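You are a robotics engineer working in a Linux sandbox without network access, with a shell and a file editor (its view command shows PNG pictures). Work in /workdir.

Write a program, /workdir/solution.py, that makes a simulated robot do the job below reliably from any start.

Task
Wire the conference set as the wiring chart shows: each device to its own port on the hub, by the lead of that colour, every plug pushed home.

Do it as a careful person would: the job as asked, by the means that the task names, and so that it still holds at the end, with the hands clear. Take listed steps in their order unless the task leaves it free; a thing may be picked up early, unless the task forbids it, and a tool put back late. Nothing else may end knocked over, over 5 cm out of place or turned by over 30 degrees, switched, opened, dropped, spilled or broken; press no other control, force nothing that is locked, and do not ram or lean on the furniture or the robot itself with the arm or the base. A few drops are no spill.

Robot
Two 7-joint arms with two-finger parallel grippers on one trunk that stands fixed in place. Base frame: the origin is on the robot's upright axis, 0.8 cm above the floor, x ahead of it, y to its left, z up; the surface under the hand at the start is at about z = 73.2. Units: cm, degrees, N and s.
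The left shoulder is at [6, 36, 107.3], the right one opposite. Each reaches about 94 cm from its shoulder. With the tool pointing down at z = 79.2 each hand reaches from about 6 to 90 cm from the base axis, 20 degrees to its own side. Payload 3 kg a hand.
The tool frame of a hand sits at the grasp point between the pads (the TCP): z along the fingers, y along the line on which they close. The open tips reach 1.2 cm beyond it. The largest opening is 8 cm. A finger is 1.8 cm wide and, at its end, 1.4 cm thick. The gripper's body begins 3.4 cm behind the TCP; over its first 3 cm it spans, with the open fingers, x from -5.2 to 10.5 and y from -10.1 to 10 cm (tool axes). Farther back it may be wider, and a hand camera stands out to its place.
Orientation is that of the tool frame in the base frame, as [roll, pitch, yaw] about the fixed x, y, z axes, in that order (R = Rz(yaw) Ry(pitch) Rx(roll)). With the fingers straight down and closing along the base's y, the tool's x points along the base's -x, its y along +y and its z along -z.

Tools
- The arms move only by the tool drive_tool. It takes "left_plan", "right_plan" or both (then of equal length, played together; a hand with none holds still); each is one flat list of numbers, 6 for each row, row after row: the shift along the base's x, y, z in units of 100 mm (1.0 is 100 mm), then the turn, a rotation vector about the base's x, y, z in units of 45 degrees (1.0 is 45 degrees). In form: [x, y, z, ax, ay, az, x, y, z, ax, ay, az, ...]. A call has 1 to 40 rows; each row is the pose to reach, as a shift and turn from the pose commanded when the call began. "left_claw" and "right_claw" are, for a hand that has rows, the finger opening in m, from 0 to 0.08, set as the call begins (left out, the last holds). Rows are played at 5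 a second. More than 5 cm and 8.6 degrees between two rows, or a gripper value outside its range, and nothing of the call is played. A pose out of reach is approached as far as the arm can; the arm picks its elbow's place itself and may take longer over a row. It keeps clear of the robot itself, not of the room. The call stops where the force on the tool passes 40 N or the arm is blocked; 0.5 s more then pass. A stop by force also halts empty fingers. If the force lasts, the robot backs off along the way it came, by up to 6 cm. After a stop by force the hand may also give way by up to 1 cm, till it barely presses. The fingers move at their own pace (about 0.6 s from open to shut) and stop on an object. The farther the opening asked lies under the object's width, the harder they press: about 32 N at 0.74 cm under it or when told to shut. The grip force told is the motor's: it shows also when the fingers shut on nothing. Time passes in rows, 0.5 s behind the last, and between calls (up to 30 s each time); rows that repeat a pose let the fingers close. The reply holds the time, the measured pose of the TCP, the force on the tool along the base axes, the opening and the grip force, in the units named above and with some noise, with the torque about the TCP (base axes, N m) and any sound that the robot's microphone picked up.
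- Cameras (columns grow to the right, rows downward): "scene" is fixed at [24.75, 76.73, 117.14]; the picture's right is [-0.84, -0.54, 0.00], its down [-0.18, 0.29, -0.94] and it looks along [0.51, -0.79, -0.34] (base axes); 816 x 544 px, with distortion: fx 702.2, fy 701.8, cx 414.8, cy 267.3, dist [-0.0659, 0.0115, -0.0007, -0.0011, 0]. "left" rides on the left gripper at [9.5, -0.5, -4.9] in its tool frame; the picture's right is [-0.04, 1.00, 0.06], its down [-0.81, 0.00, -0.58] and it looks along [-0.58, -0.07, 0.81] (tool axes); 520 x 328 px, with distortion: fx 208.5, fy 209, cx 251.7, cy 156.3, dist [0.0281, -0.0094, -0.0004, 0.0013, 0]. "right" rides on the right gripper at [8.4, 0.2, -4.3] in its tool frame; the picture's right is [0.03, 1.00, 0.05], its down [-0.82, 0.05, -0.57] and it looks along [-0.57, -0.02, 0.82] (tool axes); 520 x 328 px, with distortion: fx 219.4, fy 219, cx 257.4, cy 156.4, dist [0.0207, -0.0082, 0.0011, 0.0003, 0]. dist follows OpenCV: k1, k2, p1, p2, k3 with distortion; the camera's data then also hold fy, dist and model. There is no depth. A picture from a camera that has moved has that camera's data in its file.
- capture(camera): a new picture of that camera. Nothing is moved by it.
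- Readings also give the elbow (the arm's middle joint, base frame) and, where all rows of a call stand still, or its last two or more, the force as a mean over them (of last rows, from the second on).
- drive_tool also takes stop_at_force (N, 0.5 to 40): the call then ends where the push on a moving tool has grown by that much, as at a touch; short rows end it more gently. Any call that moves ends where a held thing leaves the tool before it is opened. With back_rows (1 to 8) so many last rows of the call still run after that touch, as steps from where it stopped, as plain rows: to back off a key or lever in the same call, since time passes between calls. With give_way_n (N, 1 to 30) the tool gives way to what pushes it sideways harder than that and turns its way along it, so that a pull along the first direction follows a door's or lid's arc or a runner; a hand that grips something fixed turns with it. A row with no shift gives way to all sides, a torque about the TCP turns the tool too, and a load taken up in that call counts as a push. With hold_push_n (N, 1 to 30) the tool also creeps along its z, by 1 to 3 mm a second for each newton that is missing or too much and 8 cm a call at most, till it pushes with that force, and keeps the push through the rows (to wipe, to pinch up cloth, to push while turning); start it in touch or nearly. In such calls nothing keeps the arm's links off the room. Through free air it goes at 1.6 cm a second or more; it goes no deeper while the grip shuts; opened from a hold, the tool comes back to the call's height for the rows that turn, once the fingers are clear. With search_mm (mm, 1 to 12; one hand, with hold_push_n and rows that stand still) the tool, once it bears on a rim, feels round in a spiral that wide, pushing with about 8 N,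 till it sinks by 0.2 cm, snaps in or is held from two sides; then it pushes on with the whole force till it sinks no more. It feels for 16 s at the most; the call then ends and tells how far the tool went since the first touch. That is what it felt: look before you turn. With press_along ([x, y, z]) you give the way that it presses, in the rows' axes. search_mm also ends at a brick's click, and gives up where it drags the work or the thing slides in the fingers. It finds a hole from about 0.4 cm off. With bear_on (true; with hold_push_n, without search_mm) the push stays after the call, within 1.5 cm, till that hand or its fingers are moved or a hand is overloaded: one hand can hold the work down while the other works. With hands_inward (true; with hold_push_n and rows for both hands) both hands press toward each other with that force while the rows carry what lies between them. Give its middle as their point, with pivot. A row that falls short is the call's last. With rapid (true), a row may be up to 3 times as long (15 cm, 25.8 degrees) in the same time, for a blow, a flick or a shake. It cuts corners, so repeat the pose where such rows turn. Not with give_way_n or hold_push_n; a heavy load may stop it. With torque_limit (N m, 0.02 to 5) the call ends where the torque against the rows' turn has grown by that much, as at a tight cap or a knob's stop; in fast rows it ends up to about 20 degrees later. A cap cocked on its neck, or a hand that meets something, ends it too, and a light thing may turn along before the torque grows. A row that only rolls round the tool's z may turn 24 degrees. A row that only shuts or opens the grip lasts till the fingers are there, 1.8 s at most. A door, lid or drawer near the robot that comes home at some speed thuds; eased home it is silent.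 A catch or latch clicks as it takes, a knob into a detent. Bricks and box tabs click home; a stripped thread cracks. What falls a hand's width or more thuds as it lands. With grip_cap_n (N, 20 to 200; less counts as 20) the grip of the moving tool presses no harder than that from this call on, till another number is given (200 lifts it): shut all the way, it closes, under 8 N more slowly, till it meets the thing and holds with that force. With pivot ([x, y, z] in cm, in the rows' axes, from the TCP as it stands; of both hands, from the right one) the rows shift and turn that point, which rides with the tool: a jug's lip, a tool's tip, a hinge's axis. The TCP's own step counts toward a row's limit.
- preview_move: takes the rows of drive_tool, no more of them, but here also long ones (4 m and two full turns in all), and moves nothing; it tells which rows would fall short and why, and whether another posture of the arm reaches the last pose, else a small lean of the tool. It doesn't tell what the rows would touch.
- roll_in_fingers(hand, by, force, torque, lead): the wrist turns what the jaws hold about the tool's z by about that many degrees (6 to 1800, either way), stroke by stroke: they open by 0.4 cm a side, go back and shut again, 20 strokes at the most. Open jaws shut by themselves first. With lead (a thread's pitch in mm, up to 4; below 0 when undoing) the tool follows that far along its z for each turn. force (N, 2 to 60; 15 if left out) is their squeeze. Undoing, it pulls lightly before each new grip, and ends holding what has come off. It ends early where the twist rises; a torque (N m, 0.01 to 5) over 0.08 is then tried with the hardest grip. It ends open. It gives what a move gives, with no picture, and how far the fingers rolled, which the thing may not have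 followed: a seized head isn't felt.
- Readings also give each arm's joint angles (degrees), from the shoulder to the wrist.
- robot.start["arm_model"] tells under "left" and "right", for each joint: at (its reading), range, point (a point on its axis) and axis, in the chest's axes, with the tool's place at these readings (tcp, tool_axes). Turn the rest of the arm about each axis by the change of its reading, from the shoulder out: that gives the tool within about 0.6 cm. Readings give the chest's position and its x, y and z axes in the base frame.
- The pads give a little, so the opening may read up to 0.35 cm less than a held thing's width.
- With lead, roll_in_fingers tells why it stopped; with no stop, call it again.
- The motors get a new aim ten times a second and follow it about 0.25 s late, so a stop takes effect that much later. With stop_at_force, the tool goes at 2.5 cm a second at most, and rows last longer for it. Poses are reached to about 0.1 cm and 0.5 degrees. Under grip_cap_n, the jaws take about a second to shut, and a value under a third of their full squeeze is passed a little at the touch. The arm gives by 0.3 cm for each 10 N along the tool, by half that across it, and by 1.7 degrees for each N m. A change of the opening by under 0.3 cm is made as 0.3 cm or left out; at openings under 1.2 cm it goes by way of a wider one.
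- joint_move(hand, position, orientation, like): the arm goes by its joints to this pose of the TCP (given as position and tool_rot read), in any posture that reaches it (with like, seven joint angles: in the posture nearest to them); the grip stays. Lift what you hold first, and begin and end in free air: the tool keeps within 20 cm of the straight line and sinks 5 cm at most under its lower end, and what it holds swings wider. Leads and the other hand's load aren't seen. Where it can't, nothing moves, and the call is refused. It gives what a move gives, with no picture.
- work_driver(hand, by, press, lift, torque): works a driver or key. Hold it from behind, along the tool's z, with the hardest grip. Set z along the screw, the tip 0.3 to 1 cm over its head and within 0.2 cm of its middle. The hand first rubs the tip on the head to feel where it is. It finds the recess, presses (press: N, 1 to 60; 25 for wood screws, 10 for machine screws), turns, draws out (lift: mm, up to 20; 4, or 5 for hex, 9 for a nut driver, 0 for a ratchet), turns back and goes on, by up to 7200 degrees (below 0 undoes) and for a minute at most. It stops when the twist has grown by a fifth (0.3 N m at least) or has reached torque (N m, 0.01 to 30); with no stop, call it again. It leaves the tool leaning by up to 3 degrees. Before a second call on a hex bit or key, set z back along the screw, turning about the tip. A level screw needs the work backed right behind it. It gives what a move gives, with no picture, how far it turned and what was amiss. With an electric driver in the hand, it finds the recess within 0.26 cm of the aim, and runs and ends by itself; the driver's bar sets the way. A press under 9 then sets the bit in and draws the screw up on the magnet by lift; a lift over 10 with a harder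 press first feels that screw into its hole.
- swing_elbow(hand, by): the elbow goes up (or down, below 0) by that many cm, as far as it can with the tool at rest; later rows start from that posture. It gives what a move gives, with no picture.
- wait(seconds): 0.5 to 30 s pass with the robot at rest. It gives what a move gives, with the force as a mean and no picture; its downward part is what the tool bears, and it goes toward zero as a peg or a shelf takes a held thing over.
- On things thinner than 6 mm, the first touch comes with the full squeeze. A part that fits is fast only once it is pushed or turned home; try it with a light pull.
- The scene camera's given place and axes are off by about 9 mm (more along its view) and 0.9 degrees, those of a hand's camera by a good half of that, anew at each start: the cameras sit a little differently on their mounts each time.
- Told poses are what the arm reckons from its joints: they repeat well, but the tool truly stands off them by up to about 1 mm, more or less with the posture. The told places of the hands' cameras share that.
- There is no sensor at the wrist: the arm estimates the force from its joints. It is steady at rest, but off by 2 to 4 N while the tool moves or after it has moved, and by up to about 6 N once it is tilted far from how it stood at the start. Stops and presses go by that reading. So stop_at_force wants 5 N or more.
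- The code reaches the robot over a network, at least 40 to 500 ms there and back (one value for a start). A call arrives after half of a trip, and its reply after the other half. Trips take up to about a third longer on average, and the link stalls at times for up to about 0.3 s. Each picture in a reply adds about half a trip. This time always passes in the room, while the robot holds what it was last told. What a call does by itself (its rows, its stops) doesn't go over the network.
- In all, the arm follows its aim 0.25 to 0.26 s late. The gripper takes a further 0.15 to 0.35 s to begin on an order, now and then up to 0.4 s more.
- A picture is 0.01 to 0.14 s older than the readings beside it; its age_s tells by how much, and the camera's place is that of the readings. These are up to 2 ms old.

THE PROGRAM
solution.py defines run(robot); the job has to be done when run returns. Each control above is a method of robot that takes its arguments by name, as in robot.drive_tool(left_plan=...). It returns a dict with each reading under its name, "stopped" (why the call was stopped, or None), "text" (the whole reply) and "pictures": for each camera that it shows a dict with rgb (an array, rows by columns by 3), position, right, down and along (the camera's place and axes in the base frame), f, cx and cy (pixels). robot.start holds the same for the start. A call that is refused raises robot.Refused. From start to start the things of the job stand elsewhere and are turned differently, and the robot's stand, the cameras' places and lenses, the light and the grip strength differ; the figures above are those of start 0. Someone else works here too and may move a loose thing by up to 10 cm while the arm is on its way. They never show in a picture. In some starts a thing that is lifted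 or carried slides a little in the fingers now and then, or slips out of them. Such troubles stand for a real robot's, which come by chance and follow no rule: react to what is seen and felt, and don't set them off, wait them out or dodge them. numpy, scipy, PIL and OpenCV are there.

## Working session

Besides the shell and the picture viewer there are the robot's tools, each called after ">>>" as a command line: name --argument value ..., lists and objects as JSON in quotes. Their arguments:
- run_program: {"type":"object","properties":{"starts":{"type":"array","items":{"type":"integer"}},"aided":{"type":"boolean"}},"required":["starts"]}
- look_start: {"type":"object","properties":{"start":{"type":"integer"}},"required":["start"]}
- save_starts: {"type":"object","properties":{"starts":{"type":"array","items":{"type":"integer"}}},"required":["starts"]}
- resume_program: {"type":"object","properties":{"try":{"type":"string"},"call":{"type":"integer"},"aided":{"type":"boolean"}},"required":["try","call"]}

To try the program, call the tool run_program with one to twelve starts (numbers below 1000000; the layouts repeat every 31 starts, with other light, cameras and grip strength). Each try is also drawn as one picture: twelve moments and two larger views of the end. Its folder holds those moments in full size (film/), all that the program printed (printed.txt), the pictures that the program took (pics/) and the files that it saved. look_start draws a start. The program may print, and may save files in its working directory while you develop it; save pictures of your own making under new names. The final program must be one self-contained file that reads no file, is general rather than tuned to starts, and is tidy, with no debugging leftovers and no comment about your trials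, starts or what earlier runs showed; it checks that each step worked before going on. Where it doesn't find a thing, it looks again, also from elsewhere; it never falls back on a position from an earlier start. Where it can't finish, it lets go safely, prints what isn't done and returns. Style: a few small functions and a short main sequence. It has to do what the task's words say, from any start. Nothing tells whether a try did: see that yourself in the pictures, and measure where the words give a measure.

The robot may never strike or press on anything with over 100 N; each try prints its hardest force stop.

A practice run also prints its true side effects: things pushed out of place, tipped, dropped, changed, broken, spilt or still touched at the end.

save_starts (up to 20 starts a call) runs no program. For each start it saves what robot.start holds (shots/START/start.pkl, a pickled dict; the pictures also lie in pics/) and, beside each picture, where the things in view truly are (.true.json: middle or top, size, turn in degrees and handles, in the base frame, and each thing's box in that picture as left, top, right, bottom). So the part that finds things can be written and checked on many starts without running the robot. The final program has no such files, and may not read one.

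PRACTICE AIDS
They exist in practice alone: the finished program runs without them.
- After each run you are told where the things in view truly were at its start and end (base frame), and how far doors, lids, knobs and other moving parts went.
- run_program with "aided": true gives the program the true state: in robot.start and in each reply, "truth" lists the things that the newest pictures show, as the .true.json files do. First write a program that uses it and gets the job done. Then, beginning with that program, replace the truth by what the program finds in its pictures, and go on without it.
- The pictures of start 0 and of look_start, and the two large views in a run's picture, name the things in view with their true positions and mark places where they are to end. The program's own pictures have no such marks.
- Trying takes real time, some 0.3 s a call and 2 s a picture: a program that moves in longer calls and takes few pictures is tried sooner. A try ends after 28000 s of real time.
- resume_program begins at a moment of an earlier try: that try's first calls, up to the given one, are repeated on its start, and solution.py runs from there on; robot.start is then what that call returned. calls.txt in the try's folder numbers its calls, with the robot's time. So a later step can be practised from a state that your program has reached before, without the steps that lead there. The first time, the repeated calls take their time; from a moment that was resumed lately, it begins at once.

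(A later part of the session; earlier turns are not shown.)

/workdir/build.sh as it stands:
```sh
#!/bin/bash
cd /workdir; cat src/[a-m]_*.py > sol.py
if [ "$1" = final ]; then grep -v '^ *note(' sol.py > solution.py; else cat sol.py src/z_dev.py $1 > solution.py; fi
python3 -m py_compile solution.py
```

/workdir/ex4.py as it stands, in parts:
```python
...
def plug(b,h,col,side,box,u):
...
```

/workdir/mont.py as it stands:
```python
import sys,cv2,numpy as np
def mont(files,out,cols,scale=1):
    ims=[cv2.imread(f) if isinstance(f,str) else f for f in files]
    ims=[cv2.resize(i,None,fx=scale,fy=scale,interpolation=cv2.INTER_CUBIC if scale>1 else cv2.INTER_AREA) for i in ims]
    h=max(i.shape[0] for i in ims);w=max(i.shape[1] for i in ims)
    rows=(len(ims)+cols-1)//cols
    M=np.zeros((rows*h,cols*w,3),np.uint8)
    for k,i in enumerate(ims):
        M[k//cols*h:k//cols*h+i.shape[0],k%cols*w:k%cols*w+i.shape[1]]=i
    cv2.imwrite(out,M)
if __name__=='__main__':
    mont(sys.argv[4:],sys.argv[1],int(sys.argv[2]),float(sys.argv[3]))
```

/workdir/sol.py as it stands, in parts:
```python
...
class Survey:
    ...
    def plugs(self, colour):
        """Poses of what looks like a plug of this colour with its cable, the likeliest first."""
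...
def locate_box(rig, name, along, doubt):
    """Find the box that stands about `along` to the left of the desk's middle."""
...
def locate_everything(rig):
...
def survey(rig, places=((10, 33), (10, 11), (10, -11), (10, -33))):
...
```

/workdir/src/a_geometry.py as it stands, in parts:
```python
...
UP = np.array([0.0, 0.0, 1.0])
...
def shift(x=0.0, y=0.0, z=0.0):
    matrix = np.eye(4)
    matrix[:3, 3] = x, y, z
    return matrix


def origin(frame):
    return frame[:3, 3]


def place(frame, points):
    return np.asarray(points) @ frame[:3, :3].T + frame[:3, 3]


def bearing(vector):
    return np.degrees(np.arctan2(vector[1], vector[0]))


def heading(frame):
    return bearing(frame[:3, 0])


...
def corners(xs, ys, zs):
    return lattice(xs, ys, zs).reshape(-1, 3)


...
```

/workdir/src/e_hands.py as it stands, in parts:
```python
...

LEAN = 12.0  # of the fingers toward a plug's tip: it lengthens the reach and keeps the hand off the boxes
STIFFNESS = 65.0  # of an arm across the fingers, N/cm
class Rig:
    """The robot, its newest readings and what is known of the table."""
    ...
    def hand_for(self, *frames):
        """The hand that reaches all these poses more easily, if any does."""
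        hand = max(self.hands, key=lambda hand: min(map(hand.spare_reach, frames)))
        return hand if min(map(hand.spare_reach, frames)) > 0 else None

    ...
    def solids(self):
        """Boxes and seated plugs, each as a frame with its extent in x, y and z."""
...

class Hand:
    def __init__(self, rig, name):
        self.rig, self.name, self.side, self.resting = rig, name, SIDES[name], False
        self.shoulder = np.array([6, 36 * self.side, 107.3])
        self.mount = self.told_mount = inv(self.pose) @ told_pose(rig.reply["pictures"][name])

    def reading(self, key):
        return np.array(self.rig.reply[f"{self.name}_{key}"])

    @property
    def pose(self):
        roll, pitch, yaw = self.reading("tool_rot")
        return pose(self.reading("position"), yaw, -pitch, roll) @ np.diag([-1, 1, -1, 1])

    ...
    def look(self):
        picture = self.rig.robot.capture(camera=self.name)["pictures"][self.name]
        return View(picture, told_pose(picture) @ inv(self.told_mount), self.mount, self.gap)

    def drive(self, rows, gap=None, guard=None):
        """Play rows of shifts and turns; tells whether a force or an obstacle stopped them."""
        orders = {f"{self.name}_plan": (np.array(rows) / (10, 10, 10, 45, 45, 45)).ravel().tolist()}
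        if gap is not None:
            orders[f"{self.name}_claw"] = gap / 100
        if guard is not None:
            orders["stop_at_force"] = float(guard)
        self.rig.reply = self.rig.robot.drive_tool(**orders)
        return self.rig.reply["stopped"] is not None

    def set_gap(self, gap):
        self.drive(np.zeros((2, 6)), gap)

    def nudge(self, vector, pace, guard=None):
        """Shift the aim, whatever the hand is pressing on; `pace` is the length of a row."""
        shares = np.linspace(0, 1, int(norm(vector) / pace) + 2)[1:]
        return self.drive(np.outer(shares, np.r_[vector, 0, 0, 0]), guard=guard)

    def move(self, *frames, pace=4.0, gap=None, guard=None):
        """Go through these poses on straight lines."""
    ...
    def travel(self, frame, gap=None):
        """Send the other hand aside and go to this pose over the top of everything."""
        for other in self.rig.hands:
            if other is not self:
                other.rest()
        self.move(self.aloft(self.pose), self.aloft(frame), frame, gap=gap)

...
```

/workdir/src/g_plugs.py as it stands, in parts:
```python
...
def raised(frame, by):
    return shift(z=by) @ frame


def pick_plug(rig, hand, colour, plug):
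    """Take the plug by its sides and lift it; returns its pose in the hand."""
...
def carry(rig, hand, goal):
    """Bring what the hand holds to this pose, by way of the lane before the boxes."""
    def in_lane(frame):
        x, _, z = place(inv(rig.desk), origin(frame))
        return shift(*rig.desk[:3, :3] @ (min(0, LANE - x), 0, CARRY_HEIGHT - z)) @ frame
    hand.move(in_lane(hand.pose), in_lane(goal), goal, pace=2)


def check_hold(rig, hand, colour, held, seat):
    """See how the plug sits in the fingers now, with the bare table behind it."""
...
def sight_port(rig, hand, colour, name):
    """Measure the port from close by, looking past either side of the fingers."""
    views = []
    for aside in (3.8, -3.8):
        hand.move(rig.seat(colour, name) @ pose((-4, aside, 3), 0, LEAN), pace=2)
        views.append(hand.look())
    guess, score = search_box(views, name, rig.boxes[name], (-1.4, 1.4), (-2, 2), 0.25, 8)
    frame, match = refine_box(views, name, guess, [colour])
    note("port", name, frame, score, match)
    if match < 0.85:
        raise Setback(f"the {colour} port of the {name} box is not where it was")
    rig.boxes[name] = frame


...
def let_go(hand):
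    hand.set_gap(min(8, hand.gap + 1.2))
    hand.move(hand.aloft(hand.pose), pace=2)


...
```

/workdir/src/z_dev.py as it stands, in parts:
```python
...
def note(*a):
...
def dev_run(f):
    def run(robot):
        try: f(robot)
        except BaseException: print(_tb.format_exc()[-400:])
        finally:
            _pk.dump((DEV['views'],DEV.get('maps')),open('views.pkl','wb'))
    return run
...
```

View /workdir/tmp/a.png

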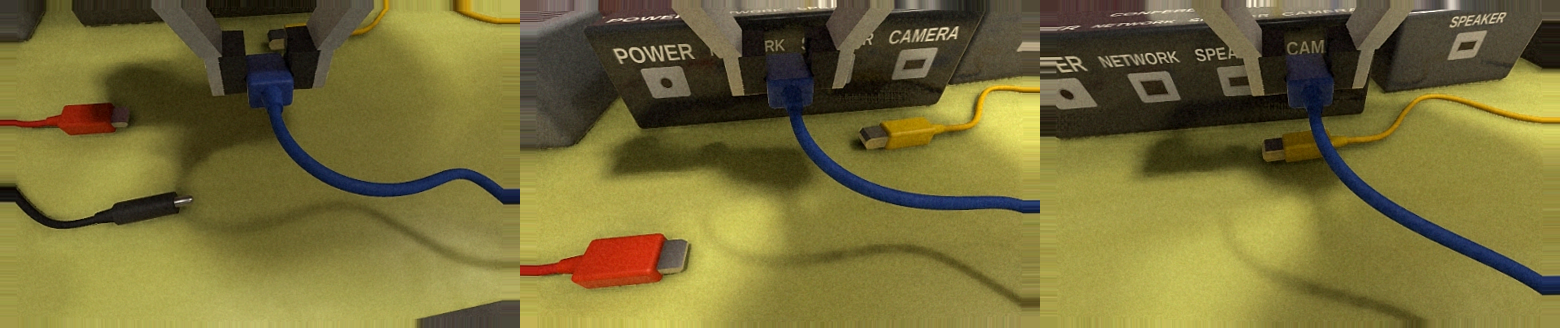

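```bash
cd /workdir && python3 - <<'E'
s=open('src/g_plugs.py').read()
s=s.replace("for aside in (3.8, -3.8):","for aside in (5.4, -5.4):").replace("pose((-4, aside, 3), 0, LEAN)","pose((-3, aside, 3), 0, LEAN)")
open('src/g_plugs.py','w').write(s)
s=open('src/e_hands.py').read()
s=s.replace("LEAN = 12.0","LEAN = 14.0").replace("def drive(self, rows, gap=None, guard=None):","def drive(self, rows, gap=None, guard=None, **orders):").replace('''        orders = {f"{self.name}_plan": (np.array(rows) / (10, 10, 10, 45, 45, 45)).ravel().tolist()}''','''        orders[f"{self.name}_plan"] = (np.array(rows) / (10, 10, 10, 45, 45, 45)).ravel().tolist()''')
s=s.replace('''

class Hand:''','''
    def has_room(self, frame, gap):
        """Whether a hand can come down to this pose without touching a box or a seated plug."""
        fingers = [corners((-1.2, 0, 1.2), np.array([0.5, 1, -0.5, -1]) * (gap / 2 + thick), z)
                   for thick, z in ((1.8, (-0.5, 0.5)), (2.7, (1.5, 2.5)))]
        body = corners((-2.3, 0, 2.3), np.linspace(-10.6, 10.6, 15), (3.4, 6))
        front = corners(5.4, (-3, 0, 3), (5, 8))
        camera = corners((-12.5, -10.5, -8.5), (-2.5, 0, 2.5), (3.3, 4.6, 6))
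        points = place(frame, np.concatenate([*fingers, body, front, camera]))
        return not any(within(points, *solid).any() for solid in self.solids())


class Hand:''')
open('src/e_hands.py','w').write(s)
s=open('src/a_geometry.py').read()
s=s.replace('''def bearing(''','''def within(points, frame, xs, ys, zs=(-np.inf, np.inf)):
    local, (low, high) = place(inv(frame), points), np.transpose([xs, ys, zs])
    return ((local > low) & (local < high)).all(-1)


def bearing(''')
open('src/a_geometry.py','w').write(s)
E
cat > src/h_tug.py <<'E'

# ---------------------------------------------------------------- freeing plugs that cannot be gripped

def cable_grips(rig, chart, colour, plug):
    """Hand poses and openings that can pinch the plug's cable, the nearest first."""
    cable, others = chart.points[chart.masks[colour]], chart.points[chart.others(colour)]
    for point in sorted(cable[::5], key=lambda point: norm(point - place(plug, (-2.5, 0, 0)))):
        piece = cable[norm(cable - point, axis=1) < 1.3]
        _, spread, axes = np.linalg.svd(piece - piece.mean(0), full_matrices=False)
        if len(piece) < 20 or spread[1] > 0.33 * spread[0] or norm(piece.mean(0) - origin(plug)) < 3.8:
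            continue
        for skew in (0, 15, -15, 30, -30, 45, -45):
            yaw = (bearing(axes[0]) + skew + 90) % 180 - 90
            grip = pose((*piece.mean(0)[:2], origin(rig.desk)[2] + 1.25), yaw, 8)
            gap = 1.5 + 2.4 * np.tan(np.radians(abs(skew)))
            if not within(others, grip, (-1.2, 1.2), (-gap / 2 - 1.6, gap / 2 + 1.6)).any() and rig.has_room(grip, gap):
                yield grip, gap

E
cat > x2.py <<'E'
def tr(rig,colour):
    r=rig.robot.capture(camera='scene')
    note('  truth',*[(place(inv(rig.desk),t['centre']),round(t['yaw']+90-heading(rig.desk)),t['tilt']) for t in r['truth'] if t['name']==colour+' plug'])
def _x(robot):
    rig=Rig(robot); locate_everything(rig)
    hub = inv(rig.desk) @ rig.boxes["hub"]
    start = rig.desk @ pose((origin(hub)[0] - 2.2, origin(hub)[1], 4.4), 0, LEAN + 3)
    hand, ahead = rig.hand_for(start), rig.desk[:3, 0]
    hand.travel(start, gap=8); n=0
    for _ in range(16):
        st=hand.nudge(.35*ahead,.1,guard=20); n+=st
        note("push", place(inv(rig.desk), origin(hand.pose)), hand.reading("wrist_force"), st)
        if n>1: break
    hand.nudge(-2*ahead,1); locate_box(rig,'hub',0,4)
    # search test
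    sv=survey(rig); colour,name='blue','hub'; plug=sorted(sv.plugs(colour),key=lambda p:origin(p)[1])[-1]
    hand=rig.hands[1]; held=pick_plug(rig,hand,colour,plug)
    held = check_hold(rig, hand, colour, held, rig.seat(colour, name)); sight_port(rig, hand, colour, name)
    seat=rig.seat(colour,name); ahead=seat[:3,0]
    for dy,dz in ((.25,0),(0,-.25),(-.2,.25),(0,0)):
        for short, pace in ((1.8, 1.5), (0.9, 0.4), (0.2, 0.2)): hand.move(seat @ shift(-.9 - short,dy,dz) @ inv(held), pace=pace)
        hand.drive(np.zeros((5,6)),hold_push_n=26,search_mm=4,press_along=ahead.tolist())
        note('search',dy,dz,inv(seat)@hand.pose@held,hand.reading('wrist_force'),[l for l in rig.reply['text'].split('\n') if not l.startswith(('left_','right_','chest','time'))])
        if 'snap' not in rig.reply['text']:
            hand.nudge(.6*ahead,.1,guard=20); note('   more',inv(seat)@hand.pose@held,'snap' in rig.reply['text'])
        hand.nudge(-3*ahead,.3); sight_port(rig, hand, colour, name); seat=rig.seat(colour,name)
    g=rig.desk@pose((5,-8,1.6),90,LEAN); carry(rig,hand,raised(g,4)); hand.move(g,pace=1); let_go(hand)
    for colour,k,smin,goal in (('red',0,0,(13,3,-60)),('yellow',-1,6,(12,-6,80)),('yellow',0,10,(11,-28,-60))):
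        sv=survey(rig); plug=sorted(sv.plugs(colour),key=lambda p:origin(p)[1])[k]
        grip,gap=next(g for g in cable_grips(rig,sv,colour,plug) if norm(origin(g[0])-origin(plug))>smin and rig.hand_for(g[0]))
        hand=rig.hand_for(grip); note('tug',inv(rig.desk)@grip,gap,inv(grip)@plug)
        hand.travel(raised(grip,3),gap=gap); hand.move(raised(grip,.5),pace=.6,guard=10)
        st=hand.nudge(-1.0*UP,.08,guard=6); note('down',st,inv(rig.desk)@hand.pose,hand.reading('wrist_force'))
        hand.set_gap(0); note('gap',hand.gap,hand.reading('gripper_force')); hand.look(); tr(rig,colour)
        hand.move(raised(grip,3),pace=1); hand.look(); tr(rig,colour)
        g=rig.desk@pose((*goal[:2],4.3),goal[2],8); hand.move(g,pace=1.5); hand.look(); tr(rig,colour); note('gap',hand.gap)
        hand.move(raised(g,-2.7),pace=1); let_go(hand); tr(rig,colour)
    survey(rig)
run=dev_run(_x)
E
./build.sh x2.py
```

```text
(no output)
```

>>> run_program --starts '[14]' --aided true

```text
start 14: the program ran to its end; ended at 408 s after 229 calls; force stops 1, the hardest at 44 N; side effects: none; picture: runs/010_start14/film.png
truly, at the start (base frame, cm): yellow lead middle [67.9, -32.6, 74.8]; yellow plug middle [69.9, -14.9, 75.2], turned -13.0 degrees; yellow plug middle [61.8, -49.2, 75.2], turned 167.0 degrees; black lead middle [65.8, 15.5, 74.8]; black plug middle [66.8, 33.1, 75.1], turned -10.0 degrees; black plug middle [60.8, -1.3, 75.1], turned 170.0 degrees; red lead middle [75.2, 17.1, 74.8]; red plug middle [78.5, 34.4, 75.1], turned -18.0 degrees; red plug middle [68.0, 1.1, 75.1], turned 162.0 degrees; blue lead middle [58.5, -28.6, 74.8]; blue plug middle [61.1, -11.2, 75.1], turned -15.0 degrees; blue plug middle [51.9, -44.8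, 75.1], turned 165.0 degrees; power unit middle [88.4, 23.5, 77.6], turned -97.0 degrees; camera stand middle [74.1, -46.6, 81.7], turned -111.0 degrees; network box middle [85.2, 8.3, 77.6], turned -108.0 degrees; speakerphone middle [78.2, -31.2, 77.5], turned -102.0 degrees
truly, at the end (base frame, cm): yellow lead middle [60.5, -31.1, 74.8]; yellow plug middle [55.2, -16.4, 75.2], turned 44.0 degrees; yellow plug middle [59.5, -48.5, 75.2], turned -165.0 degrees; black lead middle [65.8, 15.5, 74.8]; black plug middle [66.8, 33.1, 75.1], turned -10.0 degrees; black plug middle [60.8, -1.3, 75.1], turned 170.0 degrees; red lead middle [73.2, 1.1, 74.8]; red plug middle [76.1, 17.7, 75.1], turned -17.0 degrees; red plug middle [63.6, -1.5, 75.1], turned 42.0 degrees; blue lead middle [49.4, -27.3, 74.8]; blue plug middle [56.2, -12.2, 75.1], turned -54.0 degrees; blue plug middle [52.4, -43.3, 75.1], turned -132.0 degrees; power unit middle [88.4, 23.5, 77.6], turned -97.0 degrees; network box middle [85.2, 8.3, 77.6], turned -108.0 degrees; camera stand middle [74.1, -46.6, 81.7], turned -111.0 degrees; conference hub middle [82.5, -11.5, 77.8], turned -102.0 degrees
```

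```bash
cd /workdir; tail -qn +6 runs/010_start14/log.txt | cut -c1-420
```

```text
  98 #24 push [20.9  -0.05  4.37] [-0.2 -0.2  0.2] False
  99 #24 push [20.97 -0.01  4.41] [-6.9  0.6  2. ] False
 101 #24 push [21.1  -0.01  4.42] [-8.5  0.5 -1.3] False
 102 #24 push [21.5  -0.02  4.45] [-14.7  -1.    4.8] False
 104 #24 push [21.74 -0.03  4.48] [-16.2  -1.2   5.2] False
 106 #24 push [22.1  -0.05  4.47] [-17.3  -0.7   4.8] False
 107 #24 push [22.49 -0.06  4.52] [-15.2  -1.4   4. ] False
 109 #24 push [22.86  0.05  4.22] [-10.9   1.6   0.2] False
 110 #24 push [23.08  0.04  4.18] [-13.8   0.2   0.2] False
 112 #24 push [23.52  0.05  4.25] [-12.    0.3  -0.4] False
 114 #24 push [23.76  0.15  4.24] [-14.1   0.6  -0.7] False
 115 #24 push [23.81  0.17  4.14] [-21.7   0.1  -0.8] False
 117 #24 push [23.82  0.19  4.  ] [-28.8   0.3  -0.2] False
 118 #24 push [23.83  0.2   3.86] [-39.3  -0.1   0.4] False
 119 #24 push [23.82  0.29  3.66] [-3.6  0.2 -0.7] True
 121 #24 push [23.81  0.33  3.74] [-9.3  0.2 -0.2] False
 128 #26 box hub <24.84 -0.31 0.02|0.0 -0.0 0.0> 0.84 0.97 ERR <-0.15 -0.01 0.14|0.5 -0.0 0.0>
 147 #30 map 1
 156 #31 hover blue <9.47 -4.30 0.49|86.0 -2.4 -0.1> 0.93 ERR <-0.03 -0.00 0.01|-0.5 -2.4 -0.1>
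 162 #31 grip 1.60 [-0.1 -0.9  1.4]
 167 #32 held blue  <0.11 -0.03 -1.11|-0.4 -14.6 -0.1> 0.93 1.60 ERR <0.15 -0.04 -0.08|-1.2 -22.6 -0.0>
 173 #34 port hub <24.90 -0.29 0.01|-0.7 -0.0 0.0> 0.71 0.93 ERR <-0.10 0.01 0.12|-0.2 -0.0 0.0>
 185 #34 EVENT [] stopped in row 5 (right hand): it sank and bears again, or is held from two sides; the commanded pose is now the measured one <23.26 -2.96 4.44|-0.6 12.2 -0.2>
 185 #34 search 0.25 0 <0.24 -0.03 0.01|-0.3 -2.4 -0.2> [-2.7 -1.   2.5] ["right joints allow a turn about the tool's z of: [110.0, -270.0]", 'the right tool went since the first touch: [0.84, -0.49, 0.01]', 'heard: snap', 'stops so far: 1, the hardest at 44 N', 'stopped in row 5 (right hand): it sank and bears again, or is held from two sides; the commanded pose is now the measured one']
 188 #34 EVENT ['heard: pop'] None <20.34 -2.89 4.35|-0.6 12.1 -0.2>
 192 #36 port hub <24.87 -0.30 0.01|-1.0 -0.0 0.0> 0.70 0.94 ERR <-0.13 -0.01 0.12|-0.5 -0.0 0.0>
 202 #36 EVENT [] stopped in row 5 (right hand): it sank and bears again, or is held from two sides; the commanded pose is now the measured one <23.27 -2.96 4.37|-0.4 13.2 -0.5>
 202 #36 search 0 -0.25 <0.30 -0.02 -0.05|0.1 -1.4 -0.5> [-2.   0.5  1.8] ["right joints allow a turn about the tool's z of: [110.0, -270.0]", 'the right tool went since the first touch: [0.88, -0.29, 0.04]', 'heard: snap', 'stops so far: 1, the hardest at 44 N', 'stopped in row 5 (right hand): it sank and bears again, or is held from two sides; the commanded pose is now the measured one']
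 205 #36 EVENT ['heard: pop'] None <20.32 -2.98 4.38|-0.4 13.2 -0.5>
 209 #38 port hub <24.90 -0.31 0.01|-1.0 -0.0 0.0> 0.70 0.94 ERR <-0.10 -0.01 0.12|-0.5 -0.0 0.0>
 220 #38 EVENT [] stopped in row 5 (right hand): it sank and bears again, or is held from two sides; the commanded pose is now the measured one <23.25 -2.99 4.43|-0.6 13.5 -0.2>
 220 #38 search -0.20 0.25 <0.27 -0.05 0.02|-0.0 -1.1 -0.2> [-1.9  1.1  0.9] ["right joints allow a turn about the tool's z of: [110.0, -270.0]", 'the right tool went since the first touch: [0.9, -0.11, -0.18]', 'heard: snap', 'stops so far: 1, the hardest at 44 N', 'stopped in row 5 (right hand): it sank and bears again, or is held from two sides; the commanded pose is now the measured one']
 222 #38 EVENT ['heard: pop'] None <20.33 -2.93 4.36|-0.6 13.5 -0.3>
 227 #40 port hub <24.79 -0.31 0.01|-1.1 -0.0 0.0> 0.67 0.92 ERR <-0.11 0.01 0.12|-0.6 -0.0 0.0>
 236 #40 EVENT [] stopped in row 5 (right hand): it sank and bears again, or is held from two sides; the commanded pose is now the measured one <23.29 -2.99 4.42|-0.5 13.1 -0.6>
 236 #40 search 0 0 <0.41 -0.05 0.00|0.1 -1.5 -0.6> [-1.6 -0.2  0.9] ["right joints allow a turn about the tool's z of: [110.0, -270.0]", 'the right tool went since the first touch: [0.87, -0.27, 0.01]', 'heard: snap', 'stops so far: 1, the hardest at 44 N', 'stopped in row 5 (right hand): it sank and bears again, or is held from two sides; the commanded pose is now the measured one']
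 239 #40 EVENT ['heard: pop'] None <20.32 -2.94 4.37|-0.4 13.1 -0.7>
 243 #42 port hub <24.85 -0.33 0.02|-1.1 -0.0 0.0> 0.69 0.94 ERR <-0.15 -0.04 0.13|-0.6 -0.0 0.0>
 272 #46 map 2
 272 #46 tug <14.18 13.13 1.25|77.0 8.0 0.0> 1.50 <-4.04 -0.43 -0.14|-171.4 7.9 -1.1>
 283 #46 down True <14.21 13.11 1.29|77.1 8.1 0.0> [0.9 0.9 1.7]
 285 #46 gap 0.31 31.8
 285 #47   truth (array([17.43, 43.84,  0.48]), 84, 90) (array([13.68,  9.09,  0.48]), 264, 90)
 287 #48   truth (array([17.43, 43.84,  0.48]), 84, 90) (array([13.46,  9.15,  3.08]), 262, 85)
 293 #49   truth (array([18.41, 26.99,  0.48]), 84, 90) (array([10.69,  6.24,  3.38]), 124, 86)
 293 #49 gap 0.31
 299 #49   truth (array([9.99, 5.69, 0.48]), 144, 90)
 317 #53 map 3
 317 #53 tug <19.43 -12.42 1.25|-12.0 8.0 0.0> 3.90 <-1.96 5.68 -0.34|99.1 1.1 7.8>
 327 #53 down True <19.45 -12.45 1.23|-12.1 8.1 -0.1> [ 1.2 -0.2  1.7]
 329 #53 gap 0.31 31.9
 329 #54   truth (array([14.05, -8.79,  0.58]), 138, 90) (array([ 17.87, -41.08,   0.58]), 268, 90)
 331 #55   truth (array([14.64, -8.67,  1.38]), 128, 64) (array([ 17.85, -40.98,   0.58]), 268, 90)
 336 #56   truth (array([  8.22, -10.69,   1.38]), 218, 64) (array([ 19.8 , -27.01,   0.58]), 278, 90)
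 336 #56 gap 0.31
 342 #56   truth (array([  7.65, -10.91,   0.58]), 216, 90) (array([ 19.8 , -27.01,   0.58]), 278, 90)
 360 #60 map 4
 360 #60 tug <21.97 -14.15 1.25|1.2 8.0 -0.0> 3.90 <-2.57 -12.74 -0.25|-81.3 -1.4 -7.8>
 374 #60 down True <21.99 -14.11 1.39|1.1 8.1 -0.2> [-1.5  0.8  0.8]
 376 #60 gap 0.27 32.3
 376 #61   truth (array([  5.16, -10.7 ,   0.58]), 198, 90) (array([ 21.57, -26.65,   0.58]), 272, 90)
 378 #62   truth (array([  5.16, -10.7 ,   0.58]), 198, 90) (array([ 22.06, -26.55,   0.78]), 274, 82)
 382 #63   truth (array([  4.72, -10.59,   0.58]), 146, 90) (array([ 15.9 , -39.95,   0.78]), -32, 90)
 382 #63 gap 0.27
 389 #63   truth (array([  4.72, -10.59,   0.58]), 146, 90) (array([ 15.34, -41.19,   0.58]), -64, 90)
 407 #67 map 5
```

```bash
cd /workdir && python3 mont.py tmp/a.png 2 1 runs/010_start14/map0*.png
```

```text
(no output)
```

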